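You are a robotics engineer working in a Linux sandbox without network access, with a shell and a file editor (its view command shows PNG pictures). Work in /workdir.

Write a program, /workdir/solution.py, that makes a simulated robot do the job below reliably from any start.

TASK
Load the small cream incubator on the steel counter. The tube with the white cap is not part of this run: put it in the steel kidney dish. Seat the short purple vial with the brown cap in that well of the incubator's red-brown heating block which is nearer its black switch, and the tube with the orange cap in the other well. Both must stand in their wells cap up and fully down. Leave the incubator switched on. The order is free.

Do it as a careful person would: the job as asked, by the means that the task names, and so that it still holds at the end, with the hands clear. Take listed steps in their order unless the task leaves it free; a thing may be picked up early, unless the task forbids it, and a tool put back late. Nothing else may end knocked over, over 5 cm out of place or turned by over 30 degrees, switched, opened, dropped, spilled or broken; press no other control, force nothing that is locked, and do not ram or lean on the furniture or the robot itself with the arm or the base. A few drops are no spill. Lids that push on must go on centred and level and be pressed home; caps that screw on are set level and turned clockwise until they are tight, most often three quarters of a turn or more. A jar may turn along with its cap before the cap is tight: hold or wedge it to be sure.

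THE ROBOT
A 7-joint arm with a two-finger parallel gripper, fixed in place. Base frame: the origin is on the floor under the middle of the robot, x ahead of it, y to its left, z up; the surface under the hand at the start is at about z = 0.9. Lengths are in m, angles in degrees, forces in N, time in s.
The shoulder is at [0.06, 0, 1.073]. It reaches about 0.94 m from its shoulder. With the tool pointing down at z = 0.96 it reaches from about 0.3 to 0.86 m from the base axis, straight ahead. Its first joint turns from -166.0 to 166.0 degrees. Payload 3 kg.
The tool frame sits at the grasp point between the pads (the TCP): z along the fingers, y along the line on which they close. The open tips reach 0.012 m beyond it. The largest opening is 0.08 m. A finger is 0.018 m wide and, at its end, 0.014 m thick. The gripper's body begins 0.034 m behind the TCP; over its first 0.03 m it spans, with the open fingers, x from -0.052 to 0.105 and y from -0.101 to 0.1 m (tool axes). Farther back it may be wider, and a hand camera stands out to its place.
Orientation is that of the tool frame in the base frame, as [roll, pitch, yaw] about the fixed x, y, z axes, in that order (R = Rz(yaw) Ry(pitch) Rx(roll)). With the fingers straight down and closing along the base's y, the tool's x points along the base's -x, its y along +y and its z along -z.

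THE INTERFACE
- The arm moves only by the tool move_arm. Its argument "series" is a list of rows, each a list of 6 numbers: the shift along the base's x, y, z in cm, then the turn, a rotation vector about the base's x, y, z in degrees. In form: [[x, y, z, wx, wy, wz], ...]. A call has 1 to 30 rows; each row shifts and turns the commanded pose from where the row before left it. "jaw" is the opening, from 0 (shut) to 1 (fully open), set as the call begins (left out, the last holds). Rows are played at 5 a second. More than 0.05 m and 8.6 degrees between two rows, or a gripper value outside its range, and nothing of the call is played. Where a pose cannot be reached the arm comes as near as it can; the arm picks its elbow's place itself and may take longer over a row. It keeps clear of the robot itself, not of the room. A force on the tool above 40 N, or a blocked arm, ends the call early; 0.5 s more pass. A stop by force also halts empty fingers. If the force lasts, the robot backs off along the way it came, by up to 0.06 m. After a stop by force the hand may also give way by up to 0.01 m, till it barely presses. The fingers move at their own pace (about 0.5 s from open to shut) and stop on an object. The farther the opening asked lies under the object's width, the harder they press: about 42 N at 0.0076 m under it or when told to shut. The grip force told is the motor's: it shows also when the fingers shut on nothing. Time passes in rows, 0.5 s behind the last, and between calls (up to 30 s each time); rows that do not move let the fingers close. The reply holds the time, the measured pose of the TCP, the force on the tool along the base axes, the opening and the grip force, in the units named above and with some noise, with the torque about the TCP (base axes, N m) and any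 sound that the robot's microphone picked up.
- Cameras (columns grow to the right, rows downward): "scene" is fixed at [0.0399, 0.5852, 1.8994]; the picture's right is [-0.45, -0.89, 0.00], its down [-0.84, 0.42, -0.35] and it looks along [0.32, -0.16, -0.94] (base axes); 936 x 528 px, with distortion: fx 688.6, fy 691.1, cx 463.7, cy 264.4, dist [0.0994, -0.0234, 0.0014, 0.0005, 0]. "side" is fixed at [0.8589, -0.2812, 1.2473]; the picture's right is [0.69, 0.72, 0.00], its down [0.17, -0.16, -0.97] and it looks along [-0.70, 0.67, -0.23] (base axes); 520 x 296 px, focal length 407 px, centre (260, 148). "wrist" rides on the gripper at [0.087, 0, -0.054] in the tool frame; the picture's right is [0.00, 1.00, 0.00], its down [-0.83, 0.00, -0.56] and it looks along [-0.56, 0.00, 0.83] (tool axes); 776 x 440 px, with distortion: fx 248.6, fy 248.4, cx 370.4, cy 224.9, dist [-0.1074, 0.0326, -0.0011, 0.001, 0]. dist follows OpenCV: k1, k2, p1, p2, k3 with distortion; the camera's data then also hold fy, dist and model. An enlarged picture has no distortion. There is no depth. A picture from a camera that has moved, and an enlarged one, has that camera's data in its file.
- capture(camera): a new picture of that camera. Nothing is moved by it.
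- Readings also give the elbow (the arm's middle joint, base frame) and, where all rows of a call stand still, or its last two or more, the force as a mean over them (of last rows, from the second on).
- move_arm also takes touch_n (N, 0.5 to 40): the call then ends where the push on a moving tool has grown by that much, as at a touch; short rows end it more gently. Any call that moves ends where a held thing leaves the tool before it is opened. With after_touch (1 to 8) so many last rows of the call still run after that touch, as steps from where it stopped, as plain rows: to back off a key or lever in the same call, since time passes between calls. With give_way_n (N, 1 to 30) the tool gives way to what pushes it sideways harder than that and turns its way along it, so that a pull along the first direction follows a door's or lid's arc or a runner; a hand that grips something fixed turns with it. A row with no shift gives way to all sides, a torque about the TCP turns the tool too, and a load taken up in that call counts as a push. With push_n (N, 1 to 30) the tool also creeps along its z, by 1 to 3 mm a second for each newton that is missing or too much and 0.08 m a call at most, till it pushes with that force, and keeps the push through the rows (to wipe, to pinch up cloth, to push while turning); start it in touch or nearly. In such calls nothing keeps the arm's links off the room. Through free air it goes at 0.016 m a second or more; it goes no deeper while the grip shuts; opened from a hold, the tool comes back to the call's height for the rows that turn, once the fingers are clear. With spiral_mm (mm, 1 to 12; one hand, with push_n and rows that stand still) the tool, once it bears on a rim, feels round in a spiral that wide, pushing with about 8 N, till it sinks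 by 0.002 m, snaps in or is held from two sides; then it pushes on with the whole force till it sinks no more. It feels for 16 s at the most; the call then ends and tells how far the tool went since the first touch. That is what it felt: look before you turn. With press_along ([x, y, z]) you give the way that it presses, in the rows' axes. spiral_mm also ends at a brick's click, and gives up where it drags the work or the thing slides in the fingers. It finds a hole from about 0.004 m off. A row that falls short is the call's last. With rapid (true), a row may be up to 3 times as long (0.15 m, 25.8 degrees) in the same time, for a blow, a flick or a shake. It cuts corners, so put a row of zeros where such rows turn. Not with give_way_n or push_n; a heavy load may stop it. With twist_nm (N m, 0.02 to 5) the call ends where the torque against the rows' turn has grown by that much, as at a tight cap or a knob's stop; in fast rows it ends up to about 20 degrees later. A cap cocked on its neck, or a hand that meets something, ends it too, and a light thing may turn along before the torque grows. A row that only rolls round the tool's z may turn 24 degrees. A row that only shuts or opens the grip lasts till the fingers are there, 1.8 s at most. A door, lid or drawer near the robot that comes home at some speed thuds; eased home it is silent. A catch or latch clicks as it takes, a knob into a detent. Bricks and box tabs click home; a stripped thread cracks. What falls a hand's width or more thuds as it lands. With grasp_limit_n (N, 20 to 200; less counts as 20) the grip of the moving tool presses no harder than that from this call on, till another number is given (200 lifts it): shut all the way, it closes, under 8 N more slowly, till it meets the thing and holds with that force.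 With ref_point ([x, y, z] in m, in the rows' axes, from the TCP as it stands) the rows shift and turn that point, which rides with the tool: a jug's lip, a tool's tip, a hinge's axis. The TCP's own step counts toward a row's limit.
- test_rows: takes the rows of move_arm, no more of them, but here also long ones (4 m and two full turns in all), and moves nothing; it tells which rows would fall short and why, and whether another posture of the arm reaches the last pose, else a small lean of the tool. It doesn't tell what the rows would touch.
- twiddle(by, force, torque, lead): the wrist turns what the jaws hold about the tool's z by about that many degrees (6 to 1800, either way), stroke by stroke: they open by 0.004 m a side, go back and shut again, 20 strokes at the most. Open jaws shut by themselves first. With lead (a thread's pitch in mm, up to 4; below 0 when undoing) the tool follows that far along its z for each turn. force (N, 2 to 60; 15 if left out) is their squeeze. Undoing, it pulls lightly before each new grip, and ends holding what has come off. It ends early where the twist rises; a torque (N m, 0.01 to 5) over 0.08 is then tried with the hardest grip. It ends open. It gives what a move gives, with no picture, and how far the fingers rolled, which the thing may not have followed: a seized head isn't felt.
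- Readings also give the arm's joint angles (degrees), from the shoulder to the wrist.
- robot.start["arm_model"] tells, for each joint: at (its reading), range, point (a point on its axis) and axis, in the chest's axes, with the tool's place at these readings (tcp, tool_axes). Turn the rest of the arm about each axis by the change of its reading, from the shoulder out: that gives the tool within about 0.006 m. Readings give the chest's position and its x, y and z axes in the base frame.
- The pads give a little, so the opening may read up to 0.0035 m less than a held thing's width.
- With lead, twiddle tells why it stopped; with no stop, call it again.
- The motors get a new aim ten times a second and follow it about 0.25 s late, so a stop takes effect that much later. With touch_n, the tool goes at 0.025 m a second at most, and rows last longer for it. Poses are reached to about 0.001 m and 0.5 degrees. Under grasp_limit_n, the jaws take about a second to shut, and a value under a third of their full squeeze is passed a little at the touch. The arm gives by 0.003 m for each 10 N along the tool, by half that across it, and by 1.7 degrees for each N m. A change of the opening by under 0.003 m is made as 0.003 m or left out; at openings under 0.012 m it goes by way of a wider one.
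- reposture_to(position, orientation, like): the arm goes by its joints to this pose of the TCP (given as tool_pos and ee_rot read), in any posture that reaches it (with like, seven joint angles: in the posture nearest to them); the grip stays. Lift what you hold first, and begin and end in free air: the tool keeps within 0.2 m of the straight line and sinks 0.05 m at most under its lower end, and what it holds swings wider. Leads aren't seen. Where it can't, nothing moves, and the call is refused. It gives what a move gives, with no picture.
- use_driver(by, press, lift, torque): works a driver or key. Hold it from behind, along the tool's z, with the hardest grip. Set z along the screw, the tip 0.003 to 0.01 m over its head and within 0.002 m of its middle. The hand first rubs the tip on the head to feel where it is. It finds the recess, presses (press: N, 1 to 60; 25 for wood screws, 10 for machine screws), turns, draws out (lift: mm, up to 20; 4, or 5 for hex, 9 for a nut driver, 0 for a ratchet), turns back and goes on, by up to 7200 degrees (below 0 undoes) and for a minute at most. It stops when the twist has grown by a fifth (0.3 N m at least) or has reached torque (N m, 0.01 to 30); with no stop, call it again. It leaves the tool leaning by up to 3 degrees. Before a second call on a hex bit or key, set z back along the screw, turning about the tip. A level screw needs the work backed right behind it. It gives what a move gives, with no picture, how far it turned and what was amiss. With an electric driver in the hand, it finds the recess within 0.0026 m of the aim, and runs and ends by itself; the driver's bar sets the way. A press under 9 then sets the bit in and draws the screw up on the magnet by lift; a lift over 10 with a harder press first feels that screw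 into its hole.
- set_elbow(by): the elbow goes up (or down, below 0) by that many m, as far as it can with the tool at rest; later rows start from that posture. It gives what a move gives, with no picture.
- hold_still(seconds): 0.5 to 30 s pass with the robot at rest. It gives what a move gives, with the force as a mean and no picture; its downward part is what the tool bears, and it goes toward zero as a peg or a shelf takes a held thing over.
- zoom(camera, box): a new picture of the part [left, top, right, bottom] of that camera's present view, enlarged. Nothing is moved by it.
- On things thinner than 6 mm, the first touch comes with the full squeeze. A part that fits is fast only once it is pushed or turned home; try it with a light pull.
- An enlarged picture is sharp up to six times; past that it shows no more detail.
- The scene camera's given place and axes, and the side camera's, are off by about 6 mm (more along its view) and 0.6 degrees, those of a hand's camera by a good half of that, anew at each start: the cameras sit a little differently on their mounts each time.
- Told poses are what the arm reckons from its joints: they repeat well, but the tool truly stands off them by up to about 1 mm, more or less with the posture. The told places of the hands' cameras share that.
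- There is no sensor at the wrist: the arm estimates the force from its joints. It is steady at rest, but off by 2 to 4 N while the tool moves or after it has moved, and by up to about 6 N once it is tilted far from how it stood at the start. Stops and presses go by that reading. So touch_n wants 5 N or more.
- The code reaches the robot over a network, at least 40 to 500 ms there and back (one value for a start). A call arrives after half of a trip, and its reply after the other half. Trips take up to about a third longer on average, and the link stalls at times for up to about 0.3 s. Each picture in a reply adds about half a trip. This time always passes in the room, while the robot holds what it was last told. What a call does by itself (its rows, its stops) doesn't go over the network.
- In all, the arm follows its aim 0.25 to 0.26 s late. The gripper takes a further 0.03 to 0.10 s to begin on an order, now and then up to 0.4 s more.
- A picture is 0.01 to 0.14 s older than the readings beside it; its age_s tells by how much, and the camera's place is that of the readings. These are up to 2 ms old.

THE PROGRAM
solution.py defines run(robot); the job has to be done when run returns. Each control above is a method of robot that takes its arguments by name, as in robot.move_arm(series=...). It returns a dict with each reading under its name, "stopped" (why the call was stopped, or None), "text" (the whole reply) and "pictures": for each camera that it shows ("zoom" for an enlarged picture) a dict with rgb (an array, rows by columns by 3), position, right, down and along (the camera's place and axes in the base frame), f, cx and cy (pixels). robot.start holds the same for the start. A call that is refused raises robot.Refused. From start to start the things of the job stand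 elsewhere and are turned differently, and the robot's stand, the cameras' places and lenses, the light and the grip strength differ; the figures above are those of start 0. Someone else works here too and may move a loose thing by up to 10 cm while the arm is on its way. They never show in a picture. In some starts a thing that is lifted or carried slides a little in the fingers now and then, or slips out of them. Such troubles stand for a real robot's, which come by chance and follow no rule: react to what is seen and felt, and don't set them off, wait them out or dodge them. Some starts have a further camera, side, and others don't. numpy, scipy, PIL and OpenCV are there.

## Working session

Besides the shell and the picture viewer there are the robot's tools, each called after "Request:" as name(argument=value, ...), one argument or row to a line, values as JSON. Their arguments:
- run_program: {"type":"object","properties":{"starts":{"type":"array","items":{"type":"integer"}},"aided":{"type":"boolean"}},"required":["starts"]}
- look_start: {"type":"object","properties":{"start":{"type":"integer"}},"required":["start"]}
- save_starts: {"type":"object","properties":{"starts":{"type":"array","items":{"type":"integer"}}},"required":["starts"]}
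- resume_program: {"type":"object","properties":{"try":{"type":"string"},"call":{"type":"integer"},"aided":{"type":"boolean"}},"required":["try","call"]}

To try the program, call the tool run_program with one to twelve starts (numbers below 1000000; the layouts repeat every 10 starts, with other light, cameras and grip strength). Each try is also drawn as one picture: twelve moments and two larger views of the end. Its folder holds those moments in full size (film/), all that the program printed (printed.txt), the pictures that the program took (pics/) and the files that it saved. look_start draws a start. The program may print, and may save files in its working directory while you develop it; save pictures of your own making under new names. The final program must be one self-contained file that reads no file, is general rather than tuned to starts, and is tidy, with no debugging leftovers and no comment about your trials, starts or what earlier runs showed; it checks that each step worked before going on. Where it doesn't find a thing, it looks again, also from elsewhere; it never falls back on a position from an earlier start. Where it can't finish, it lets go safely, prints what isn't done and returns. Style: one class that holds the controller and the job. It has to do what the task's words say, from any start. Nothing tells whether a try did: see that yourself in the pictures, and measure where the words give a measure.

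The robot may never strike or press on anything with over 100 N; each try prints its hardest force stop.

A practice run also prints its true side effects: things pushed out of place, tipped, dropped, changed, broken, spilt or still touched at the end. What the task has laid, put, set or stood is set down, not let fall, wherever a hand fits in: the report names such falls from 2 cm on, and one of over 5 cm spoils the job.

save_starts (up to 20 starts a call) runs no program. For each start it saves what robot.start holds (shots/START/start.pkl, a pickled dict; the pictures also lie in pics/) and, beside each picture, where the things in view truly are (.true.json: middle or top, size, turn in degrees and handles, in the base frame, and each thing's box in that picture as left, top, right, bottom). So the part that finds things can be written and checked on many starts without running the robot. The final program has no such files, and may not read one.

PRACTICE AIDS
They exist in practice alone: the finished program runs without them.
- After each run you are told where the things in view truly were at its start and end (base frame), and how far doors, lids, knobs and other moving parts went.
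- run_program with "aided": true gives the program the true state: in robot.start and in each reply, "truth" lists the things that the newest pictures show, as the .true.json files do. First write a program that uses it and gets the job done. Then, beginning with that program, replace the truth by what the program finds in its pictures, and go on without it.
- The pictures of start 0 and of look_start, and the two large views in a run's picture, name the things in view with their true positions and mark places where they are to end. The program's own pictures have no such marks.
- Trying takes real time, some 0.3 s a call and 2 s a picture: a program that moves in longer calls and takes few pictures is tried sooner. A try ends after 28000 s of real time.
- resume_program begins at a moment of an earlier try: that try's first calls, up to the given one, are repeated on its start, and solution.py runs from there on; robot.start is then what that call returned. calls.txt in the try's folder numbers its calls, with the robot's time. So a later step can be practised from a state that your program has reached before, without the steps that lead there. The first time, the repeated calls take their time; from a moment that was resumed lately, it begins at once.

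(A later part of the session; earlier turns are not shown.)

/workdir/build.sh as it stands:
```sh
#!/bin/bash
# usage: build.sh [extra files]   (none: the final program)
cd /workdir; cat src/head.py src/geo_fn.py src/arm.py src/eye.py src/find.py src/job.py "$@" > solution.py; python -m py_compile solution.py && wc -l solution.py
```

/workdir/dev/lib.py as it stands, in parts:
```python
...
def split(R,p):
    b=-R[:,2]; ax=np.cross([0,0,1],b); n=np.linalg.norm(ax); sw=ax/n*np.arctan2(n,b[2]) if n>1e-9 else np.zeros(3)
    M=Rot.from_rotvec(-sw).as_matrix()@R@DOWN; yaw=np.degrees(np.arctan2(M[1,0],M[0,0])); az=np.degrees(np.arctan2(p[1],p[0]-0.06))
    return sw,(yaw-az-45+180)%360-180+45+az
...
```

```bash
cd /workdir && ls runs/015_start33/pics | tail -30 | tr '\n' ' '; python - <<'EOF'
import cv2,numpy as np,glob,json
fs=sorted(glob.glob('runs/015_start33/pics/1[2-4]*_zoom.png'))[:6]
ims=[cv2.resize(cv2.imread(f),(620,352)) for f in fs]
for im,f in zip(ims,fs): cv2.putText(im,f[-12:],(5,20),0,.7,(0,255,0),2)
cv2.imwrite('v/a.png',np.vstack([np.hstack(ims[i:i+2]) for i in (0,2,4)]))
EOF
```

```text
130_zoom.json 130_zoom.png 135_zoom.json 135_zoom.png 143_zoom.json 143_zoom.png 149_zoom.json 149_zoom.png 155_zoom.json 155_zoom.png 166_zoom.json 166_zoom.png 171_zoom.json 171_zoom.png 176_zoom.json 176_zoom.png 182_zoom.json 182_zoom.png 190_zoom.json 190_zoom.png 195_zoom.json 195_zoom.png 199_zoom.json 199_zoom.png 204_zoom.json 204_zoom.png 207_zoom.json 207_zoom.png 211_zoom.json 211_zoom.png 
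```

View /workdir/v/a.png

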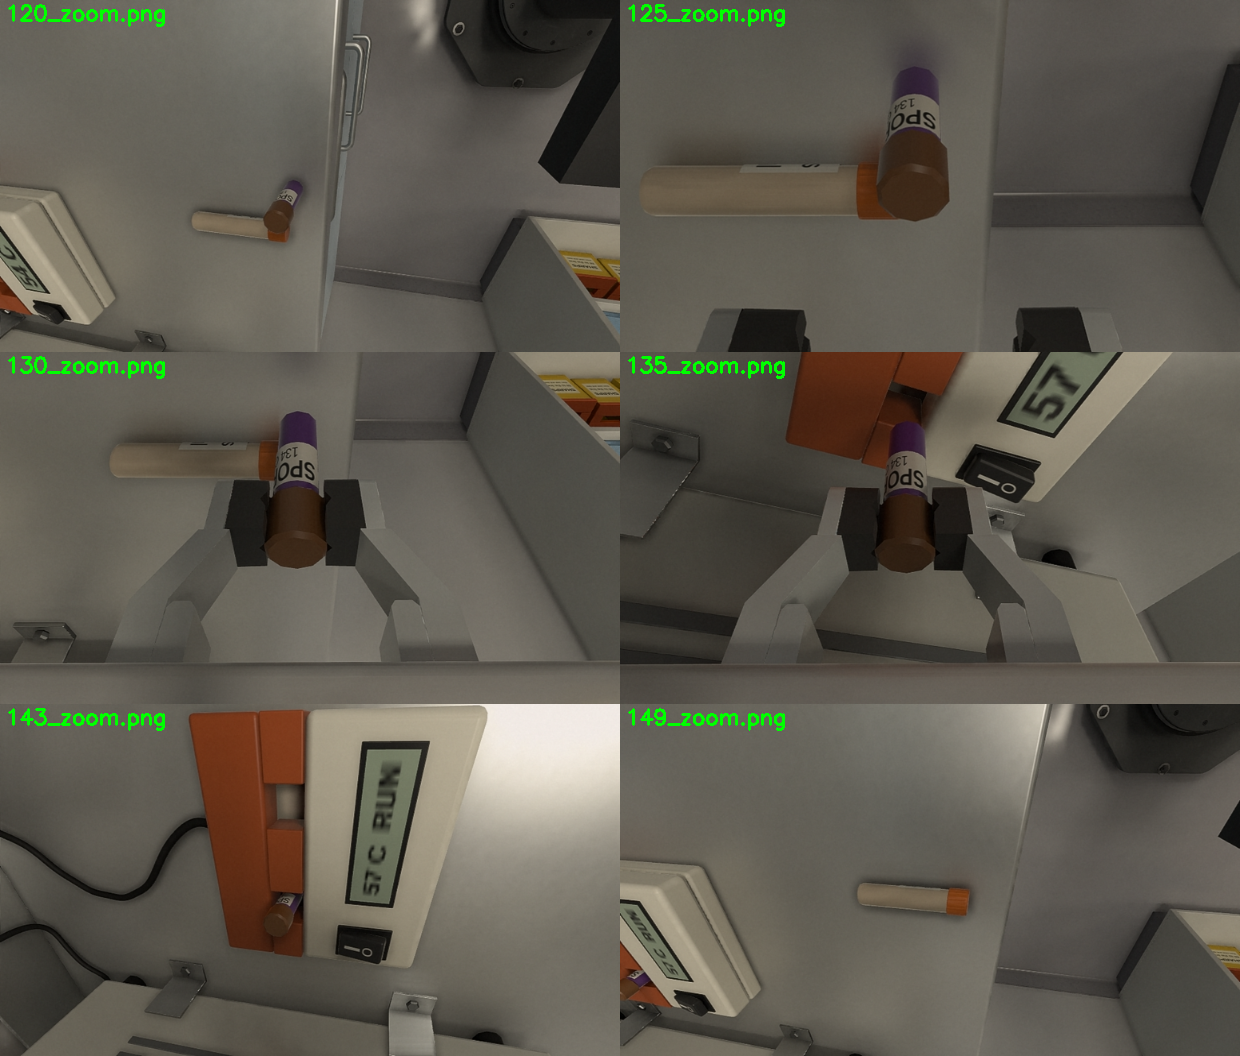

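```bash
cd /workdir && cat > dev/pv.py <<'EOF'
import cv2,numpy as np,glob,sys
fs=[f for f in sorted(glob.glob(f'/workdir/runs/{sys.argv[1]}/pics/*.png')) if int(f.split('/')[-1][:3])>=int(sys.argv[2])][:int(sys.argv[3]) if len(sys.argv)>3 else 6]
ims=[cv2.resize(cv2.imread(f),(560,318)) for f in fs]
for im,f in zip(ims,fs): cv2.putText(im,f.split('/')[-1],(5,20),0,.7,(0,255,0),2)
if len(ims)%2: ims.append(ims[0]*0)
cv2.imwrite('/workdir/v/a.png',np.vstack([np.hstack(ims[i:i+2]) for i in range(0,len(ims),2)]))
EOF
python dev/pv.py 015_start33 155 4
```

```text
(no output)
```

View /workdir/v/a.png

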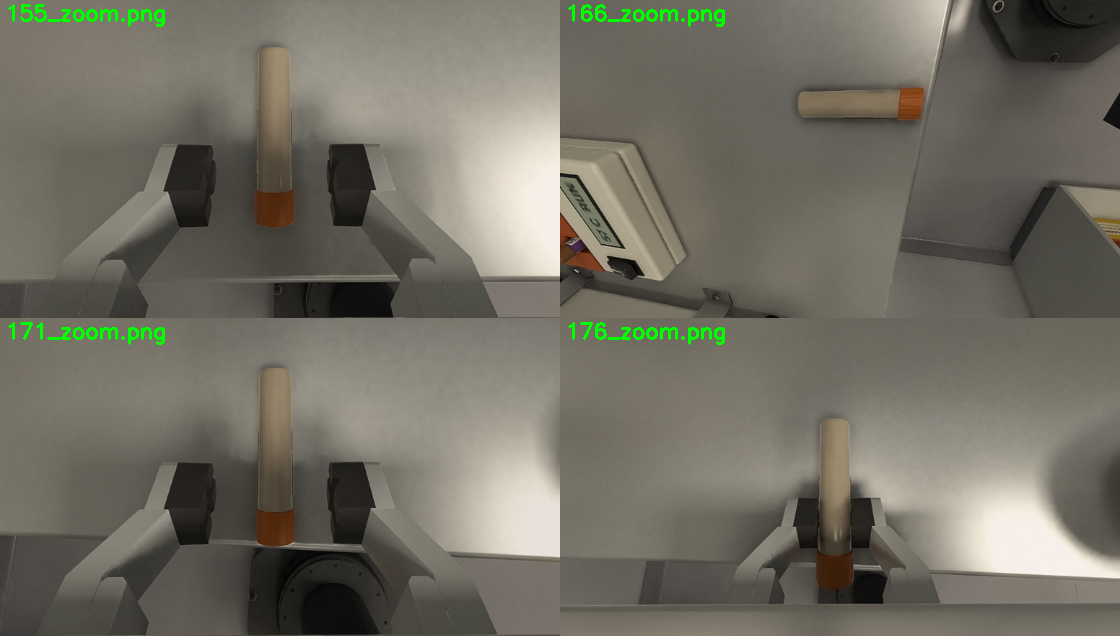

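```bash
cd /workdir && cp solution.py /workdir/dev/final_015.py && ./build.sh dev/aid.py
```

```text
1313 solution.py
```

Request:
run_program(
  starts=[34,35,36,37,38,39,40,41,42,43,44,45],
  aided=true,
)

```text
start 34: the program ran to its end; ended at 196 s after 144 calls; force stops 0; side effects: none; picture: runs/016_start34/film.png
truly, at the start (base frame, m): counterweight tube middle [0.626, 0.375, 0.956], turned -180.0 degrees; kidney dish middle [0.412, 0.133, 0.921], turned -77.0 degrees; spore test vial middle [0.33, 0.365, 0.926], turned 175.0 degrees; incubator left well top [0.631, 0.4, 0.92], turned -90.0 degrees; cell fluid tube middle [0.36, 0.31, 0.908], turned -90.0 degrees; incubator right well top [0.631, 0.34, 0.92], turned -90.0 degrees; incubator switch middle [0.576, 0.42, 0.953], turned to -12.0 degrees (shut -12.0, open 12.0); sealer arm middle [0.75, 0.031, 1.048], turned to -24.0 degrees (shut -24.0, open 0.0)
truly, at the end (base frame, m): counterweight tube middle [0.397, 0.127, 0.912], turned -168.0 degrees; kidney dish middle [0.412, 0.133, 0.921], turned -78.0 degrees; spore test vial middle [0.631, 0.4, 0.946], turned -166.0 degrees; incubator left well top [0.631, 0.4, 0.92], turned -90.0 degrees; cell fluid tube middle [0.63, 0.338, 0.96], turned 140.0 degrees; incubator right well top [0.631, 0.34, 0.92], turned -90.0 degrees; incubator switch middle [0.578, 0.42, 0.953], turned to 12.0 degrees (shut -12.0, open 12.0); sealing time slider middle [0.738, 0.22, 1.008], slid to 0.012 (shut 0.0, open 0.024); spore incubator middle [0.61, 0.37, 0.924], turned -90.0 degrees; sealer arm middle [0.75, 0.031, 1.048], turned to -24.0 degrees (shut -24.0, open 0.0); autoclave program dial middle [0.389, 0.585, 1.155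], turned to 0.0 degrees (shut 0.0, open 140.0); autoclave start key middle [0.396, 0.573, 1.065], slid to -0.0 (shut 0.0, open 0.003); autoclave stop key middle [0.396, 0.573, 1.03], slid to -0.0 (shut 0.0, open 0.003); heat sealer middle [0.673, 0.06, 0.95], turned -90.0 degrees; autoclave switch middle [0.395, 0.573, 0.971], turned to 12.0 degrees (shut -12.0, open 12.0)
truly, parts that move: incubator switch turns from -12 (shut) to 12 (open) degrees: -12 at the start, -12 to 12 on the way, 12 at the end; sealer arm turns from -24 (shut) to 0 (open) degrees: -24 at the start, -24 to -24 on the way, -24 at the end; sealing time slider slides from 0 (shut) to 24 (open) mm: 12 at the start, 12 to 12 on the way, 12 at the end; autoclave program dial turns from 0 (shut) to 140 (open) degrees: 0 at the start, 0 to 0 on the way, 0 at the end; autoclave start key slides from 0 (shut) to 3 (open) mm: -0 at the start, -0 to -0 on the way, -0 at the end; autoclave stop key slides from 0 (shut) to 3 (open) mm: -0 at the start, -0 to -0 on the way, -0 at the end; autoclave switch turns from -12 (shut) to 12 (open) degrees: 12 at the start, 12 to 12 on the way, 12 at the end; indicator drawer slides from 0 (shut) to 460 (open) mm: 0 at the start, 0 to 0 on the way, 0 at the end
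Done: putting the tube with the white cap in the dish.
Done: switching the incubator on.
Done: seating the purple vial.
Done: seating the tube with the orange cap.

start 35: the program ran to its end; ended at 221 s after 149 calls; force stops 0; side effects: none; picture: runs/016_start35/film.png
truly, at the start (base frame, m): counterweight tube middle [0.626, 0.325, 0.956], turned -180.0 degrees; kidney dish middle [0.407, -0.06, 0.921], turned 54.0 degrees; spore test vial middle [0.373, 0.353, 0.926], turned 125.0 degrees; incubator left well top [0.631, 0.35, 0.92], turned -90.0 degrees; cell fluid tube middle [0.36, 0.26, 0.908], turned -90.0 degrees; incubator right well top [0.631, 0.29, 0.92], turned -90.0 degrees; incubator switch middle [0.576, 0.37, 0.953], turned to -12.0 degrees (shut -12.0, open 12.0)
truly, at the end (base frame, m): counterweight tube middle [0.42, -0.069, 0.912], turned 144.0 degrees; kidney dish middle [0.407, -0.06, 0.921], turned 54.0 degrees; spore test vial middle [0.632, 0.349, 0.946], turned 144.0 degrees; incubator left well top [0.631, 0.35, 0.92], turned -90.0 degrees; cell fluid tube middle [0.629, 0.288, 0.96], turned 131.0 degrees; incubator right well top [0.631, 0.29, 0.92], turned -90.0 degrees; incubator switch middle [0.578, 0.37, 0.953], turned to 12.0 degrees (shut -12.0, open 12.0); spore incubator middle [0.61, 0.32, 0.924], turned -90.0 degrees; sealing time slider middle [0.738, 0.17, 1.008], slid to 0.012 (shut 0.0, open 0.024); autoclave program dial middle [0.389, 0.535, 1.155], turned to 0.0 degrees (shut 0.0, open 140.0); autoclave start key middle [0.396, 0.523, 1.065], slid to -0.0 (shut 0.0, open 0.003); autoclave stop key middle [0.396, 0.523, 1.03], slid to -0.0 (shut 0.0, open 0.003); sealer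 arm middle [0.75, -0.019, 1.048], turned to -24.0 degrees (shut -24.0, open 0.0); autoclave switch middle [0.395, 0.523, 0.971], turned to 12.0 degrees (shut -12.0, open 12.0); heat sealer middle [0.673, 0.01, 0.95], turned -90.0 degrees; autoclave lock lever middle [0.367, 0.628, 1.115], turned to 0.0 degrees (shut 0.0, open 90.0)
truly, parts that move: incubator switch turns from -12 (shut) to 12 (open) degrees: -12 at the start, -12 to 12 on the way, 12 at the end; sealing time slider slides from 0 (shut) to 24 (open) mm: 12 at the start, 12 to 12 on the way, 12 at the end; autoclave program dial turns from 0 (shut) to 140 (open) degrees: 0 at the start, 0 to 0 on the way, 0 at the end; sealer arm turns from -24 (shut) to 0 (open) degrees: -24 at the start, -24 to -24 on the way, -24 at the end; autoclave start key slides from 0 (shut) to 3 (open) mm: -0 at the start, -0 to -0 on the way, -0 at the end; autoclave stop key slides from 0 (shut) to 3 (open) mm: -0 at the start, -0 to -0 on the way, -0 at the end; autoclave switch turns from -12 (shut) to 12 (open) degrees: 12 at the start, 12 to 12 on the way, 12 at the end; indicator drawer slides from 0 (shut) to 460 (open) mm: 0 at the start, 0 to 0 on the way, 0 at the end
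Done: putting the tube with the white cap in the dish.
Done: switching the incubator on.
Done: seating the purple vial.
Done: seating the tube with the orange cap.

start 36: the program ran to its end; ended at 213 s after 145 calls; force stops 0; side effects: none; picture: runs/016_start36/film.png
truly, at the start (base frame, m): counterweight tube middle [0.676, 0.325, 0.956], turned -180.0 degrees; kidney dish middle [0.44, 0.073, 0.921], turned -59.0 degrees; spore test vial middle [0.496, 0.303, 0.926], turned -40.0 degrees; incubator left well top [0.681, 0.35, 0.92], turned -90.0 degrees; cell fluid tube middle [0.41, 0.26, 0.908], turned -90.0 degrees; incubator right well top [0.681, 0.29, 0.92], turned -90.0 degrees; incubator switch middle [0.627, 0.37, 0.953], turned to -12.0 degrees (shut -12.0, open 12.0); autoclave program dial middle [0.439, 0.535, 1.155], turned to 0.0 degrees (shut 0.0, open 140.0); sealing time slider middle [0.788, 0.17, 1.008], slid to 0.012 (shut 0.0, open 0.024); autoclave start key middle [0.447, 0.523, 1.065], slid to -0.0 (shut 0.0, open 0.003); spore incubator middle [0.66, 0.32, 0.924], turned -90.0 degrees; autoclave stop key middle [0.447, 0.523, 1.03], slid to -0.0 (shut 0.0, open 0.003); sealer arm middle [0.8, -0.019, 1.048], turned to -24.0 degrees (shut -24.0, open 0.0)
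truly, at the end (base frame, m): counterweight tube middle [0.425, 0.066, 0.912], turned -150.0 degrees; kidney dish middle [0.439, 0.072, 0.921], turned -59.0 degrees; spore test vial middle [0.681, 0.35, 0.946], turned -17.0 degrees; incubator left well top [0.681, 0.35, 0.92], turned -90.0 degrees; cell fluid tube middle [0.68, 0.289, 0.96], turned 130.0 degrees; incubator right well top [0.681, 0.29, 0.92], turned -90.0 degrees; incubator switch middle [0.627, 0.37, 0.953], turned to 12.0 degrees (shut -12.0, open 12.0); sealing time slider middle [0.788, 0.17, 1.008], slid to 0.012 (shut 0.0, open 0.024); spore incubator middle [0.66, 0.32, 0.924], turned -90.0 degrees; autoclave program dial middle [0.439, 0.535, 1.155], turned to 0.0 degrees (shut 0.0, open 140.0); autoclave start key middle [0.447, 0.523, 1.065], slid to -0.0 (shut 0.0, open 0.003); autoclave stop key middle [0.447, 0.523, 1.03], slid to -0.0 (shut 0.0, open 0.003); sealer arm middle [0.8, -0.019, 1.048], turned to -24.0 degrees (shut -24.0, open 0.0); autoclave switch middle [0.445, 0.523, 0.971], turned to 12.0 degrees (shut -12.0, open 12.0); heat sealer middle [0.723, 0.01, 0.95], turned -90.0 degrees; autoclave lock lever middle [0.417, 0.628, 1.115], turned to 0.0 degrees (shut 0.0, open 90.0)
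truly, parts that move: incubator switch turns from -12 (shut) to 12 (open) degrees: -12 at the start, -12 to 12 on the way, 12 at the end; autoclave program dial turns from 0 (shut) to 140 (open) degrees: 0 at the start, 0 to 0 on the way, 0 at the end; sealing time slider slides from 0 (shut) to 24 (open) mm: 12 at the start, 12 to 12 on the way, 12 at the end; autoclave start key slides from 0 (shut) to 3 (open) mm: -0 at the start, -0 to -0 on the way, -0 at the end; autoclave stop key slides from 0 (shut) to 3 (open) mm: -0 at the start, -0 to -0 on the way, -0 at the end; sealer arm turns from -24 (shut) to 0 (open) degrees: -24 at the start, -24 to -24 on the way, -24 at the end; autoclave switch turns from -12 (shut) to 12 (open) degrees: 12 at the start, 12 to 12 on the way, 12 at the end; autoclave lock lever turns from 0 (shut) to 90 (open) degrees: 0 at the start, 0 to 0 on the way, 0 at the end
Done: putting the tube with the white cap in the dish.
Done: switching the incubator on.
Done: seating the purple vial.
Done: seating the tube with the orange cap.

start 37: the program ran to its end; ended at 199 s after 143 calls; force stops 0; side effects: none; picture: runs/016_start37/film.png
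truly, at the start (base frame, m): counterweight tube middle [0.676, 0.325, 0.956], turned -180.0 degrees; kidney dish middle [0.454, 0.093, 0.921], turned 105.0 degrees; spore test vial middle [0.451, 0.36, 0.926], turned 132.0 degrees; incubator left well top [0.681, 0.35, 0.92], turned -90.0 degrees; cell fluid tube middle [0.41, 0.26, 0.908], turned -90.0 degrees; incubator right well top [0.681, 0.29, 0.92], turned -90.0 degrees; incubator switch middle [0.626, 0.37, 0.953], turned to -12.0 degrees (shut -12.0, open 12.0)
truly, at the end (base frame, m): counterweight tube middle [0.469, 0.097, 0.912], turned -166.0 degrees; kidney dish middle [0.453, 0.093, 0.921], turned 105.0 degrees; spore test vial middle [0.681, 0.351, 0.946], turned 149.0 degrees; incubator left well top [0.681, 0.35, 0.92], turned -90.0 degrees; cell fluid tube middle [0.68, 0.288, 0.96], turned 143.0 degrees; incubator right well top [0.681, 0.29, 0.92], turned -90.0 degrees; incubator switch middle [0.627, 0.37, 0.953], turned to 12.0 degrees (shut -12.0, open 12.0); sealing time slider middle [0.788, 0.17, 1.008], slid to 0.012 (shut 0.0, open 0.024); spore incubator middle [0.66, 0.32, 0.924], turned -90.0 degrees; autoclave program dial middle [0.439, 0.535, 1.155], turned to 0.0 degrees (shut 0.0, open 140.0); autoclave start key middle [0.446, 0.523, 1.065], slid to -0.0 (shut 0.0, open 0.003); autoclave stop key middle [0.446, 0.523, 1.03], slid to -0.0 (shut 0.0, open 0.003); sealer arm middle [0.8, -0.019, 1.048], turned to -24.0 degrees (shut -24.0, open 0.0); heat sealer middle [0.723, 0.01, 0.95], turned -90.0 degrees; autoclave switch middle [0.445, 0.523, 0.971], turned to 12.0 degrees (shut -12.0, open 12.0); autoclave lock lever middle [0.417, 0.628, 1.115], turned to 0.0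 degrees (shut 0.0, open 90.0)
truly, parts that move: incubator switch turns from -12 (shut) to 12 (open) degrees: -12 at the start, -12 to 12 on the way, 12 at the end; sealing time slider slides from 0 (shut) to 24 (open) mm: 12 at the start, 12 to 12 on the way, 12 at the end; sealer arm turns from -24 (shut) to 0 (open) degrees: -24 at the start, -24 to -24 on the way, -24 at the end; autoclave program dial turns from 0 (shut) to 140 (open) degrees: 0 at the start, 0 to 0 on the way, 0 at the end; autoclave start key slides from 0 (shut) to 3 (open) mm: -0 at the start, -0 to -0 on the way, -0 at the end; autoclave stop key slides from 0 (shut) to 3 (open) mm: -0 at the start, -0 to -0 on the way, -0 at the end; autoclave switch turns from -12 (shut) to 12 (open) degrees: 12 at the start, 12 to 12 on the way, 12 at the end; autoclave lock lever turns from 0 (shut) to 90 (open) degrees: 0 at the start, 0 to 0 on the way, 0 at the end
Done: putting the tube with the white cap in the dish.
Done: switching the incubator on.
Done: seating the purple vial.
Done: seating the tube with the orange cap.

start 38: the program ran to its end; ended at 226 s after 148 calls; force stops 0; side effects: none; picture: runs/016_start38/film.png
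truly, at the start (base frame, m): counterweight tube middle [0.676, 0.325, 0.956], turned -180.0 degrees; kidney dish middle [0.442, 0.066, 0.921], turned 135.0 degrees; spore test vial middle [0.384, 0.385, 0.926], turned 154.0 degrees; incubator left well top [0.681, 0.35, 0.92], turned -90.0 degrees; cell fluid tube middle [0.41, 0.26, 0.908], turned -90.0 degrees; incubator right well top [0.681, 0.29, 0.92], turned -90.0 degrees; incubator switch middle [0.627, 0.37, 0.953], turned to -12.0 degrees (shut -12.0, open 12.0); sealer arm middle [0.8, -0.019, 1.048], turned to -24.0 degrees (shut -24.0, open 0.0); sealing time slider middle [0.788, 0.17, 1.008], slid to 0.012 (shut 0.0, open 0.024); heat sealer middle [0.723, 0.01, 0.95], turned -90.0 degrees; spore incubator middle [0.66, 0.32, 0.924], turned -90.0 degrees
truly, at the end (base frame, m): counterweight tube middle [0.454, 0.078, 0.912], turned -136.0 degrees; kidney dish middle [0.443, 0.067, 0.921], turned 135.0 degrees; spore test vial middle [0.682, 0.349, 0.946], turned 176.0 degrees; incubator left well top [0.681, 0.35, 0.92], turned -90.0 degrees; cell fluid tube middle [0.68, 0.288, 0.96], turned 129.0 degrees; incubator right well top [0.681, 0.29, 0.92], turned -90.0 degrees; incubator switch middle [0.628, 0.37, 0.953], turned to 12.0 degrees (shut -12.0, open 12.0); sealing time slider middle [0.788, 0.17, 1.008], slid to 0.012 (shut 0.0, open 0.024); spore incubator middle [0.66, 0.32, 0.924], turned -90.0 degrees; autoclave program dial middle [0.439, 0.535, 1.155], turned to 0.0 degrees (shut 0.0, open 140.0); autoclave start key middle [0.447, 0.523, 1.065], slid to -0.0 (shut 0.0, open 0.003); autoclave stop key middle [0.447, 0.523, 1.03], slid to -0.0 (shut 0.0, open 0.003); sealer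 arm middle [0.8, -0.019, 1.048], turned to -24.0 degrees (shut -24.0, open 0.0); autoclave switch middle [0.445, 0.523, 0.971], turned to 12.0 degrees (shut -12.0, open 12.0); heat sealer middle [0.723, 0.01, 0.95], turned -90.0 degrees; autoclave lock lever middle [0.417, 0.628, 1.115], turned to 0.0 degrees (shut 0.0, open 90.0)
truly, parts that move: incubator switch turns from -12 (shut) to 12 (open) degrees: -12 at the start, -12 to 12 on the way, 12 at the end; sealer arm turns from -24 (shut) to 0 (open) degrees: -24 at the start, -24 to -24 on the way, -24 at the end; sealing time slider slides from 0 (shut) to 24 (open) mm: 12 at the start, 12 to 12 on the way, 12 at the end; autoclave program dial turns from 0 (shut) to 140 (open) degrees: 0 at the start, 0 to 0 on the way, 0 at the end; autoclave start key slides from 0 (shut) to 3 (open) mm: -0 at the start, -0 to -0 on the way, -0 at the end; autoclave stop key slides from 0 (shut) to 3 (open) mm: -0 at the start, -0 to -0 on the way, -0 at the end; autoclave switch turns from -12 (shut) to 12 (open) degrees: 12 at the start, 12 to 12 on the way, 12 at the end; indicator drawer slides from 0 (shut) to 460 (open) mm: 0 at the start, 0 to 0 on the way, 0 at the end
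Done: putting the tube with the white cap in the dish.
Done: switching the incubator on.
Done: seating the purple vial.
Done: seating the tube with the orange cap.

start 39: the program ran to its end; ended at 197 s after 139 calls; force stops 0; side effects: none; picture: runs/016_start39/film.png
truly, at the start (base frame, m): counterweight tube middle [0.283, 0.743, 0.956], turned -135.0 degrees; kidney dish middle [0.325, 0.383, 0.921], turned 97.0 degrees; spore test vial middle [0.218, 0.615, 0.926], turned -146.0 degrees; incubator left well top [0.269, 0.764, 0.92], turned -45.0 degrees; cell fluid tube middle [0.141, 0.509, 0.908], turned -45.0 degrees; incubator right well top [0.312, 0.722, 0.92], turned -45.0 degrees; incubator switch middle [0.217, 0.74, 0.953], turned to -12.0 degrees (shut -12.0, open 12.0); sealer arm middle [0.614, 0.588, 1.048], turned to -24.0 degrees (shut -24.0, open 0.0); sealing time slider middle [0.472, 0.713, 1.008], slid to 0.012 (shut 0.0, open 0.024)
truly, at the end (base frame, m): counterweight tube middle [0.34, 0.385, 0.912], turned -174.0 degrees; kidney dish middle [0.325, 0.383, 0.921], turned 97.0 degrees; spore test vial middle [0.27, 0.764, 0.946], turned -126.0 degrees; incubator left well top [0.269, 0.764, 0.92], turned -45.0 degrees; cell fluid tube middle [0.312, 0.722, 0.96], turned 175.0 degrees; incubator right well top [0.312, 0.722, 0.92], turned -45.0 degrees; incubator switch middle [0.217, 0.741, 0.953], turned to 12.0 degrees (shut -12.0, open 12.0); sealing time slider middle [0.472, 0.713, 1.008], slid to 0.012 (shut 0.0, open 0.024); spore incubator middle [0.276, 0.728, 0.924], turned -45.0 degrees; autoclave program dial middle [-0.032, 0.724, 1.155], turned to 0.0 degrees (shut 0.0,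 open 140.0); autoclave start key middle [-0.019, 0.721, 1.065], slid to -0.0 (shut 0.0, open 0.003); autoclave stop key middle [-0.019, 0.721, 1.03], slid to -0.0 (shut 0.0, open 0.003); sealer arm middle [0.614, 0.588, 1.048], turned to -24.0 degrees (shut -24.0, open 0.0); autoclave switch middle [-0.02, 0.72, 0.971], turned to 12.0 degrees (shut -12.0, open 12.0); heat sealer middle [0.539, 0.553, 0.95], turned -45.0 degrees; autoclave lock lever middle [-0.114, 0.774, 1.115], turned to 0.0 degrees (shut 0.0, open 90.0)
truly, parts that move: incubator switch turns from -12 (shut) to 12 (open) degrees: -12 at the start, -12 to 12 on the way, 12 at the end; sealer arm turns from -24 (shut) to 0 (open) degrees: -24 at the start, -24 to -24 on the way, -24 at the end; sealing time slider slides from 0 (shut) to 24 (open) mm: 12 at the start, 12 to 12 on the way, 12 at the end; autoclave program dial turns from 0 (shut) to 140 (open) degrees: 0 at the start, 0 to 0 on the way, 0 at the end; autoclave start key slides from 0 (shut) to 3 (open) mm: -0 at the start, -0 to -0 on the way, -0 at the end; autoclave stop key slides from 0 (shut) to 3 (open) mm: -0 at the start, -0 to -0 on the way, -0 at the end; autoclave switch turns from -12 (shut) to 12 (open) degrees: 12 at the start, 12 to 12 on the way, 12 at the end; autoclave lock lever turns from 0 (shut) to 90 (open) degrees: 0 at the start, 0 to 0 on the way, 0 at the end
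Done: putting the tube with the white cap in the dish.
Done: switching the incubator on.
Done: seating the purple vial.
Done: seating the tube with the orange cap.

start 40: the program ran to its end; ended at 299 s after 188 calls; force stops 0; side effects: none; picture: runs/016_start40/film.png
truly, at the start (base frame, m): counterweight tube middle [0.283, 0.672, 0.956], turned -135.0 degrees; kidney dish middle [0.391, 0.233, 0.921], turned 178.0 degrees; spore test vial middle [0.298, 0.53, 0.926], turned 121.0 degrees; incubator left well top [0.269, 0.694, 0.92], turned -45.0 degrees; cell fluid tube middle [0.141, 0.438, 0.908], turned -45.0 degrees; incubator right well top [0.312, 0.651, 0.92], turned -45.0 degrees; incubator switch middle [0.217, 0.669, 0.953], turned to -12.0 degrees (shut -12.0, open 12.0); spare needle guide middle [0.655, 0.046, 0.915], turned -35.0 degrees; dryer door middle [0.774, 0.044, 1.06], turned to 0.0 degrees (shut 0.0, open 105.0); sealer arm middle [0.614, 0.517, 1.048], turned to -24.0 degrees (shut -24.0, open 0.0)
truly, at the end (base frame, m): counterweight tube middle [0.392, 0.25, 0.912], turned -93.0 degrees; kidney dish middle [0.391, 0.233, 0.921], turned 178.0 degrees; spore test vial middle [0.269, 0.694, 0.946], turned 139.0 degrees; incubator left well top [0.269, 0.694, 0.92], turned -45.0 degrees; cell fluid tube middle [0.313, 0.65, 0.96], turned 176.0 degrees; incubator right well top [0.312, 0.651, 0.92], turned -45.0 degrees; incubator switch middle [0.217, 0.67, 0.953], turned to 12.0 degrees (shut -12.0, open 12.0); sealing time slider middle [0.472, 0.642, 1.008], slid to 0.012 (shut 0.0, open 0.024); spore incubator middle [0.276, 0.658, 0.924], turned -45.0 degrees; sealer arm middle [0.614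, 0.517, 1.048], turned to -24.0 degrees (shut -24.0, open 0.0); autoclave start key middle [-0.019, 0.65, 1.065], slid to -0.0 (shut 0.0, open 0.003); heat sealer middle [0.539, 0.483, 0.95], turned -45.0 degrees; autoclave stop key middle [-0.019, 0.65, 1.03], slid to -0.0 (shut 0.0, open 0.003); autoclave switch middle [-0.02, 0.649, 0.971], turned to 12.0 degrees (shut -12.0, open 12.0); spore incubator cord middle [0.427, 0.832, 0.928]
truly, parts that move: incubator switch turns from -12 (shut) to 12 (open) degrees: -12 at the start, -12 to 12 on the way, 12 at the end; dryer door turns from 0 (shut) to 105 (open) degrees: 0 at the start, 0 to 0 on the way, 0 at the end; sealer arm turns from -24 (shut) to 0 (open) degrees: -24 at the start, -24 to -24 on the way, -24 at the end; sealing time slider slides from 0 (shut) to 24 (open) mm: 12 at the start, 12 to 12 on the way, 12 at the end; autoclave start key slides from 0 (shut) to 3 (open) mm: -0 at the start, -0 to -0 on the way, -0 at the end; autoclave stop key slides from 0 (shut) to 3 (open) mm: -0 at the start, -0 to -0 on the way, -0 at the end; autoclave switch turns from -12 (shut) to 12 (open) degrees: 12 at the start, 12 to 12 on the way, 12 at the end; autoclave lock lever turns from 0 (shut) to 90 (open) degrees: 0 at the start, 0 to 0 on the way, 0 at the end
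Not done: putting the tube with the white cap in the dish.
Done: switching the incubator on.
Done: seating the purple vial.
Done: seating the tube with the orange cap.

start 41: the program ran to its end; ended at 482 s after 366 calls; force stops 0; side effects: none; picture: runs/016_start41/film.png
truly, at the start (base frame, m): counterweight tube middle [0.248, 0.637, 0.956], turned -135.0 degrees; kidney dish middle [0.375, 0.173, 0.921], turned -161.0 degrees; spore test vial middle [0.141, 0.288, 0.926], turned 25.0 degrees; incubator left well top [0.234, 0.658, 0.92], turned -45.0 degrees; cell fluid tube middle [0.106, 0.403, 0.908], turned -45.0 degrees; incubator right well top [0.276, 0.616, 0.92], turned -45.0 degrees; incubator switch middle [0.181, 0.634, 0.953], turned to -12.0 degrees (shut -12.0, open 12.0); autoclave program dial middle [-0.068, 0.618, 1.155], turned to 0.0 degrees (shut 0.0, open 140.0); autoclave start key middle [-0.054, 0.615, 1.065], slid to -0.0 (shut 0.0, open 0.003); autoclave lock lever middle [-0.149, 0.668, 1.115], turned to 0.0 degrees (shut 0.0, open 90.0); autoclave stop key middle [-0.054, 0.615, 1.03], slid to -0.0 (shut 0.0, open 0.003); autoclave switch middle [-0.055, 0.613, 0.971], turned to 12.0 degrees (shut -12.0, open 12.0); autoclave door middle [-0.233, 0.79, 1.09], turned to 0.0 degrees (shut 0.0, open 105.0)
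truly, at the end (base frame, m): counterweight tube middle [0.371, 0.187, 0.912], turned 108.0 degrees; kidney dish middle [0.375, 0.172, 0.921], turned -161.0 degrees; spore test vial middle [0.235, 0.66, 0.946], turned 26.0 degrees; incubator left well top [0.234, 0.658, 0.92], turned -45.0 degrees; cell fluid tube middle [0.276, 0.617, 0.96], turned 175.0 degrees; incubator right well top [0.276, 0.616, 0.92], turned -45.0 degrees; incubator switch middle [0.182, 0.635, 0.953], turned to 12.0 degrees (shut -12.0, open 12.0); sealing time slider middle [0.437, 0.607, 1.008], slid to 0.012 (shut 0.0, open 0.024); spore incubator middle [0.24, 0.622, 0.924], turned -45.0 degrees; autoclave program dial middle [-0.068, 0.618, 1.155], turned to 0.0 degrees (shut 0.0, open 140.0); autoclave start key middle [-0.054, 0.615, 1.065], slid to -0.0 (shut 0.0, open 0.003); autoclave stop key middle [-0.054, 0.615, 1.03], slid to -0.0 (shut 0.0, open 0.003); sealer arm middle [0.579, 0.482, 1.048], turned to -24.0 degrees (shut -24.0, open 0.0); autoclave switch middle [-0.055, 0.613, 0.971], turned to 12.0 degrees (shut -12.0, open 12.0); heat sealer middle [0.504, 0.447, 0.95], turned -45.0 degrees; autoclave lock lever middle [-0.149, 0.668, 1.115], turned to 0.0 degrees (shut 0.0, open 90.0)
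truly, parts that move: incubator switch turns from -12 (shut) to 12 (open) degrees: -12 at the start, -12 to 12 on the way, 12 at the end; autoclave program dial turns from 0 (shut) to 140 (open) degrees: 0 at the start, 0 to 0 on the way, 0 at the end; autoclave start key slides from 0 (shut) to 3 (open) mm: -0 at the start, -0 to -0 on the way, -0 at the end; autoclave lock lever turns from 0 (shut) to 90 (open) degrees: 0 at the start, 0 to 0 on the way, 0 at the end; autoclave stop key slides from 0 (shut) to 3 (open) mm: -0 at the start, -0 to -0 on the way, -0 at the end; autoclave switch turns from -12 (shut) to 12 (open) degrees: 12 at the start, 12 to 12 on the way, 12 at the end; autoclave door turns from 0 (shut) to 105 (open) degrees: 0 at the start, 0 to 0 on the way, 0 at the end; sealing time slider slides from 0 (shut) to 24 (open) mm: 12 at the start, 12 to 12 on the way, 12 at the end
Setback: the fingers met something above the tube with the orange cap
Setback: the fingers met something above the tube with the orange cap
Setback: the fingers met something above the tube with the orange cap
Setback: the fingers met something above the tube with the orange cap
Setback: the fingers met something above the tube with the orange cap
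Setback: the fingers met something above the tube with the orange cap
Setback: the fingers met something above the tube with the orange cap
Setback: the fingers met something above the tube with the orange cap
Setback: the fingers met something above the tube with the orange cap
Setback: the fingers met something above the tube with the orange cap
Setback: the fingers met something above the tube with the orange cap
Setback: the fingers met something above the tube with the orange cap
Setback: the fingers met something above the tube with the orange cap
Setback: the fingers met something above the tube with the orange cap
Setback: the fingers met something above the tube with the orange cap
Setback: the fingers met something above the tube with the orange cap
Done: putting the tube with the white cap in the dish.
Done: switching the incubator on.
Done: seating the purple vial.
Done: seating the tube with the orange cap.

start 42: the program ran to its end; ended at 220 s after 164 calls; force stops 0; side effects: none; picture: runs/016_start42/film.png
truly, at the start (base frame, m): counterweight tube middle [0.626, 0.375, 0.956], turned -180.0 degrees; kidney dish middle [0.397, 0.074, 0.921], turned -11.0 degrees; spore test vial middle [0.34, 0.197, 0.926], turned 93.0 degrees; incubator left well top [0.631, 0.4, 0.92], turned -90.0 degrees; cell fluid tube middle [0.36, 0.31, 0.908], turned -90.0 degrees; incubator right well top [0.631, 0.34, 0.92], turned -90.0 degrees; incubator switch middle [0.576, 0.42, 0.953], turned to -12.0 degrees (shut -12.0, open 12.0); autoclave program dial middle [0.389, 0.585, 1.155], turned to 0.0 degrees (shut 0.0, open 140.0); autoclave start key middle [0.396, 0.573, 1.065], slid to -0.0 (shut 0.0, open 0.003); autoclave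 stop key middle [0.396, 0.573, 1.03], slid to -0.0 (shut 0.0, open 0.003); autoclave lock lever middle [0.367, 0.678, 1.115], turned to 0.0 degrees (shut 0.0, open 90.0); autoclave switch middle [0.395, 0.573, 0.971], turned to 12.0 degrees (shut -12.0, open 12.0)
truly, at the end (base frame, m): counterweight tube middle [0.396, 0.059, 0.912], turned 80.0 degrees; kidney dish middle [0.397, 0.074, 0.921], turned -11.0 degrees; spore test vial middle [0.632, 0.4, 0.946], turned 120.0 degrees; incubator left well top [0.63, 0.4, 0.92], turned -90.0 degrees; cell fluid tube middle [0.631, 0.34, 0.96], turned 128.0 degrees; incubator right well top [0.631, 0.34, 0.92], turned -90.0 degrees; incubator switch middle [0.577, 0.42, 0.953], turned to 12.0 degrees (shut -12.0, open 12.0); sealing time slider middle [0.738, 0.22, 1.008], slid to 0.012 (shut 0.0, open 0.024); spore incubator middle [0.61, 0.37, 0.924], turned -90.0 degrees; sealer arm middle [0.75, 0.031, 1.048], turned to -24.0 degrees (shut -24.0, open 0.0); autoclave program dial middle [0.389, 0.585, 1.155], turned to 0.0 degrees (shut 0.0, open 140.0); autoclave start key middle [0.396, 0.573, 1.065], slid to -0.0 (shut 0.0, open 0.003); autoclave stop key middle [0.396, 0.573, 1.03], slid to -0.0 (shut 0.0, open 0.003); heat sealer middle [0.673, 0.06, 0.95], turned -90.0 degrees; autoclave switch middle [0.395, 0.573, 0.971], turned to 12.0 degrees (shut -12.0, open 12.0)
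truly, parts that move: incubator switch turns from -12 (shut) to 12 (open) degrees: -12 at the start, -12 to 12 on the way, 12 at the end; autoclave program dial turns from 0 (shut) to 140 (open) degrees: 0 at the start, 0 to 0 on the way, 0 at the end; autoclave start key slides from 0 (shut) to 3 (open) mm: -0 at the start, -0 to -0 on the way, -0 at the end; autoclave stop key slides from 0 (shut) to 3 (open) mm: -0 at the start, -0 to -0 on the way, -0 at the end; autoclave lock lever turns from 0 (shut) to 90 (open) degrees: 0 at the start, 0 to 0 on the way, 0 at the end; autoclave switch turns from -12 (shut) to 12 (open) degrees: 12 at the start, 12 to 12 on the way, 12 at the end; sealing time slider slides from 0 (shut) to 24 (open) mm: 12 at the start, 12 to 12 on the way, 12 at the end; sealer arm turns from -24 (shut) to 0 (open) degrees: -24 at the start, -24 to -24 on the way, -24 at the end
Setback: the tube with the white cap is no longer where it was
Setback: the purple vial slipped out of the fingers
Done: putting the tube with the white cap in the dish.
Done: switching the incubator on.
Done: seating the purple vial.
Done: seating the tube with the orange cap.

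start 43: the program ran to its end; ended at 243 s after 163 calls; force stops 0; side effects: none; picture: runs/016_start43/film.png
truly, at the start (base frame, m): counterweight tube middle [0.726, 0.275, 0.956], turned -180.0 degrees; kidney dish middle [0.44, -0.141, 0.921], turned 88.0 degrees; spore test vial middle [0.416, 0.177, 0.926], turned 39.0 degrees; incubator left well top [0.731, 0.3, 0.92], turned -90.0 degrees; cell fluid tube middle [0.46, 0.21, 0.908], turned -90.0 degrees; incubator right well top [0.731, 0.24, 0.92], turned -90.0 degrees; incubator switch middle [0.677, 0.32, 0.953], turned to -12.0 degrees (shut -12.0, open 12.0); autoclave program dial middle [0.489, 0.485, 1.155], turned to 0.0 degrees (shut 0.0, open 140.0); autoclave start key middle [0.497, 0.473, 1.065], slid to -0.0 (shut 0.0, open 0.003); autoclave stop key middle [0.497, 0.473, 1.03], slid to -0.0 (shut 0.0, open 0.003); autoclave switch middle [0.495, 0.473, 0.971], turned to 12.0 degrees (shut -12.0, open 12.0); autoclave lock lever middle [0.467, 0.578, 1.115], turned to 0.0 degrees (shut 0.0, open 90.0); spore incubator middle [0.71, 0.27, 0.924], turned -90.0 degrees; sealing time slider middle [0.838, 0.12, 1.008], slid to 0.012 (shut 0.0, open 0.024)
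truly, at the end (base frame, m): counterweight tube middle [0.457, -0.144, 0.912], turned 177.0 degrees; kidney dish middle [0.441, -0.141, 0.921], turned 88.0 degrees; spore test vial middle [0.731, 0.299, 0.946], turned 58.0 degrees; incubator left well top [0.73, 0.3, 0.92], turned -90.0 degrees; cell fluid tube middle [0.729, 0.238, 0.96], turned 130.0 degrees; incubator right well top [0.73, 0.24, 0.92], turned -90.0 degrees; incubator switch middle [0.677, 0.32, 0.953], turned to 12.0 degrees (shut -12.0, open 12.0); sealing time slider middle [0.838, 0.12, 1.008], slid to 0.012 (shut 0.0, open 0.024); spore incubator middle [0.709, 0.27, 0.924], turned -90.0 degrees; autoclave program dial middle [0.489, 0.485, 1.155], turned to 0.0 degrees (shut 0.0, open 140.0); autoclave start key middle [0.497, 0.473, 1.065], slid to -0.0 (shut 0.0, open 0.003); autoclave stop key middle [0.497, 0.473, 1.03], slid to -0.0 (shut 0.0, open 0.003); sealer arm middle [0.85, -0.069, 1.048], turned to -24.0 degrees (shut -24.0, open 0.0); autoclave switch middle [0.495, 0.473, 0.971], turned to 12.0 degrees (shut -12.0, open 12.0); heat sealer middle [0.772, -0.04, 0.95], turned -90.0 degrees; autoclave lock lever middle [0.467, 0.578, 1.115], turned to 0.0 degrees (shut 0.0, open 90.0)
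truly, parts that move: incubator switch turns from -12 (shut) to 12 (open) degrees: -12 at the start, -12 to 12 on the way, 12 at the end; autoclave program dial turns from 0 (shut) to 140 (open) degrees: 0 at the start, 0 to 0 on the way, 0 at the end; autoclave start key slides from 0 (shut) to 3 (open) mm: -0 at the start, -0 to -0 on the way, -0 at the end; autoclave stop key slides from 0 (shut) to 3 (open) mm: -0 at the start, -0 to -0 on the way, -0 at the end; autoclave switch turns from -12 (shut) to 12 (open) degrees: 12 at the start, 12 to 12 on the way, 12 at the end; autoclave lock lever turns from 0 (shut) to 90 (open) degrees: 0 at the start, 0 to 0 on the way, 0 at the end; sealing time slider slides from 0 (shut) to 24 (open) mm: 12 at the start, 12 to 12 on the way, 12 at the end; sealer arm turns from -24 (shut) to 0 (open) degrees: -24 at the start, -24 to -24 on the way, -24 at the end
Done: putting the tube with the white cap in the dish.
Done: switching the incubator on.
Done: seating the purple vial.
Done: seating the tube with the orange cap.

start 44: the program ran to its end; ended at 224 s after 143 calls; force stops 0; side effects: none; picture: runs/016_start44/film.png
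truly, at the start (base frame, m): counterweight tube middle [0.626, 0.375, 0.956], turned -180.0 degrees; kidney dish middle [0.412, 0.133, 0.921], turned -77.0 degrees; spore test vial middle [0.33, 0.365, 0.926], turned 175.0 degrees; incubator left well top [0.631, 0.4, 0.92], turned -90.0 degrees; cell fluid tube middle [0.36, 0.31, 0.908], turned -90.0 degrees; incubator right well top [0.631, 0.34, 0.92], turned -90.0 degrees; incubator switch middle [0.577, 0.42, 0.953], turned to -12.0 degrees (shut -12.0, open 12.0); autoclave program dial middle [0.389, 0.585, 1.155], turned to 0.0 degrees (shut 0.0, open 140.0); autoclave start key middle [0.397, 0.573, 1.065], slid to -0.0 (shut 0.0, open 0.003); autoclave stop key middle [0.397, 0.573, 1.03], slid to -0.0 (shut 0.0, open 0.003); autoclave lock lever middle [0.367, 0.678, 1.115], turned to 0.0 degrees (shut 0.0, open 90.0); autoclave switch middle [0.395, 0.573, 0.971], turned to 12.0 degrees (shut -12.0, open 12.0)
truly, at the end (base frame, m): counterweight tube middle [0.399, 0.129, 0.912], turned -168.0 degrees; kidney dish middle [0.413, 0.133, 0.921], turned -77.0 degrees; spore test vial middle [0.632, 0.399, 0.946], turned -167.0 degrees; incubator left well top [0.631, 0.4, 0.92], turned -90.0 degrees; cell fluid tube middle [0.631, 0.339, 0.96], turned 140.0 degrees; incubator right well top [0.631, 0.34, 0.92], turned -90.0 degrees; incubator switch middle [0.578, 0.42, 0.953], turned to 12.0 degrees (shut -12.0, open 12.0); sealing time slider middle [0.738, 0.22, 1.008], slid to 0.012 (shut 0.0, open 0.024); spore incubator middle [0.61, 0.37, 0.924], turned -90.0 degrees; sealer arm middle [0.75, 0.031, 1.048], turned to -24.0 degrees (shut -24.0, open 0.0); autoclave program dial middle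 [0.389, 0.585, 1.155], turned to 0.0 degrees (shut 0.0, open 140.0); autoclave start key middle [0.397, 0.573, 1.065], slid to -0.0 (shut 0.0, open 0.003); autoclave stop key middle [0.397, 0.573, 1.03], slid to -0.0 (shut 0.0, open 0.003); heat sealer middle [0.673, 0.06, 0.95], turned -90.0 degrees; autoclave switch middle [0.395, 0.573, 0.971], turned to 12.0 degrees (shut -12.0, open 12.0)
truly, parts that move: incubator switch turns from -12 (shut) to 12 (open) degrees: -12 at the start, -12 to 12 on the way, 12 at the end; autoclave program dial turns from 0 (shut) to 140 (open) degrees: 0 at the start, 0 to 0 on the way, 0 at the end; autoclave start key slides from 0 (shut) to 3 (open) mm: -0 at the start, -0 to -0 on the way, -0 at the end; autoclave stop key slides from 0 (shut) to 3 (open) mm: -0 at the start, -0 to -0 on the way, -0 at the end; autoclave lock lever turns from 0 (shut) to 90 (open) degrees: 0 at the start, 0 to 0 on the way, 0 at the end; autoclave switch turns from -12 (shut) to 12 (open) degrees: 12 at the start, 12 to 12 on the way, 12 at the end; sealing time slider slides from 0 (shut) to 24 (open) mm: 12 at the start, 12 to 12 on the way, 12 at the end; sealer arm turns from -24 (shut) to 0 (open) degrees: -24 at the start, -24 to -24 on the way, -24 at the end
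Done: putting the tube with the white cap in the dish.
Done: switching the incubator on.
Done: seating the purple vial.
Done: seating the tube with the orange cap.

start 45: the program ran to its end; ended at 204 s after 147 calls; force stops 0; side effects: none; picture: runs/016_start45/film.png
truly, at the start (base frame, m): counterweight tube middle [0.626, 0.325, 0.956], turned -180.0 degrees; kidney dish middle [0.407, -0.06, 0.921], turned 54.0 degrees; spore test vial middle [0.373, 0.353, 0.926], turned 125.0 degrees; incubator left well top [0.631, 0.35, 0.92], turned -90.0 degrees; cell fluid tube middle [0.36, 0.26, 0.908], turned -90.0 degrees; incubator right well top [0.631, 0.29, 0.92], turned -90.0 degrees; incubator switch middle [0.577, 0.37, 0.953], turned to -12.0 degrees (shut -12.0, open 12.0); autoclave program dial middle [0.389, 0.535, 1.155], turned to 0.0 degrees (shut 0.0, open 140.0); autoclave start key middle [0.397, 0.523, 1.065], slid to -0.0 (shut 0.0, open 0.003); autoclave stop key middle [0.397, 0.523, 1.03], slid to -0.0 (shut 0.0, open 0.003); autoclave lock lever middle [0.367, 0.628, 1.115], turned to 0.0 degrees (shut 0.0, open 90.0); autoclave switch middle [0.395, 0.523, 0.971], turned to 12.0 degrees (shut -12.0, open 12.0)
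truly, at the end (base frame, m): counterweight tube middle [0.421, -0.069, 0.912], turned 144.0 degrees; kidney dish middle [0.408, -0.061, 0.921], turned 53.0 degrees; spore test vial middle [0.631, 0.349, 0.946], turned 144.0 degrees; incubator left well top [0.631, 0.35, 0.92], turned -90.0 degrees; cell fluid tube middle [0.629, 0.288, 0.96], turned 131.0 degrees; incubator right well top [0.631, 0.29, 0.92], turned -90.0 degrees; incubator switch middle [0.577, 0.37, 0.953], turned to 12.0 degrees (shut -12.0, open 12.0); sealing time slider middle [0.738, 0.17, 1.008], slid to 0.012 (shut 0.0, open 0.024); spore incubator middle [0.61, 0.32, 0.924], turned -90.0 degrees; autoclave program dial middle [0.389, 0.535, 1.155], turned to 0.0 degrees (shut 0.0, open 140.0); autoclave start key middle [0.397, 0.523, 1.065], slid to -0.0 (shut 0.0, open 0.003); autoclave stop key middle [0.397, 0.523, 1.03], slid to -0.0 (shut 0.0, open 0.003); sealer arm middle [0.75, -0.019, 1.048], turned to -24.0 degrees (shut -24.0, open 0.0); autoclave switch middle [0.395, 0.523, 0.971], turned to 12.0 degrees (shut -12.0, open 12.0); heat sealer middle [0.673, 0.01, 0.95], turned -90.0 degrees; autoclave lock lever middle [0.367, 0.628, 1.115], turned to 0.0 degrees (shut 0.0, open 90.0)
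truly, parts that move: incubator switch turns from -12 (shut) to 12 (open) degrees: -12 at the start, -12 to 12 on the way, 12 at the end; autoclave program dial turns from 0 (shut) to 140 (open) degrees: 0 at the start, 0 to 0 on the way, 0 at the end; autoclave start key slides from 0 (shut) to 3 (open) mm: -0 at the start, -0 to -0 on the way, -0 at the end; autoclave stop key slides from 0 (shut) to 3 (open) mm: -0 at the start, -0 to -0 on the way, -0 at the end; autoclave lock lever turns from 0 (shut) to 90 (open) degrees: 0 at the start, 0 to 0 on the way, 0 at the end; autoclave switch turns from -12 (shut) to 12 (open) degrees: 12 at the start, 12 to 12 on the way, 12 at the end; sealing time slider slides from 0 (shut) to 24 (open) mm: 12 at the start, 12 to 12 on the way, 12 at the end; sealer arm turns from -24 (shut) to 0 (open) degrees: -24 at the start, -24 to -24 on the way, -24 at the end
Done: putting the tube with the white cap in the dish.
Done: switching the incubator on.
Done: seating the purple vial.
Done: seating the tube with the orange cap.
```

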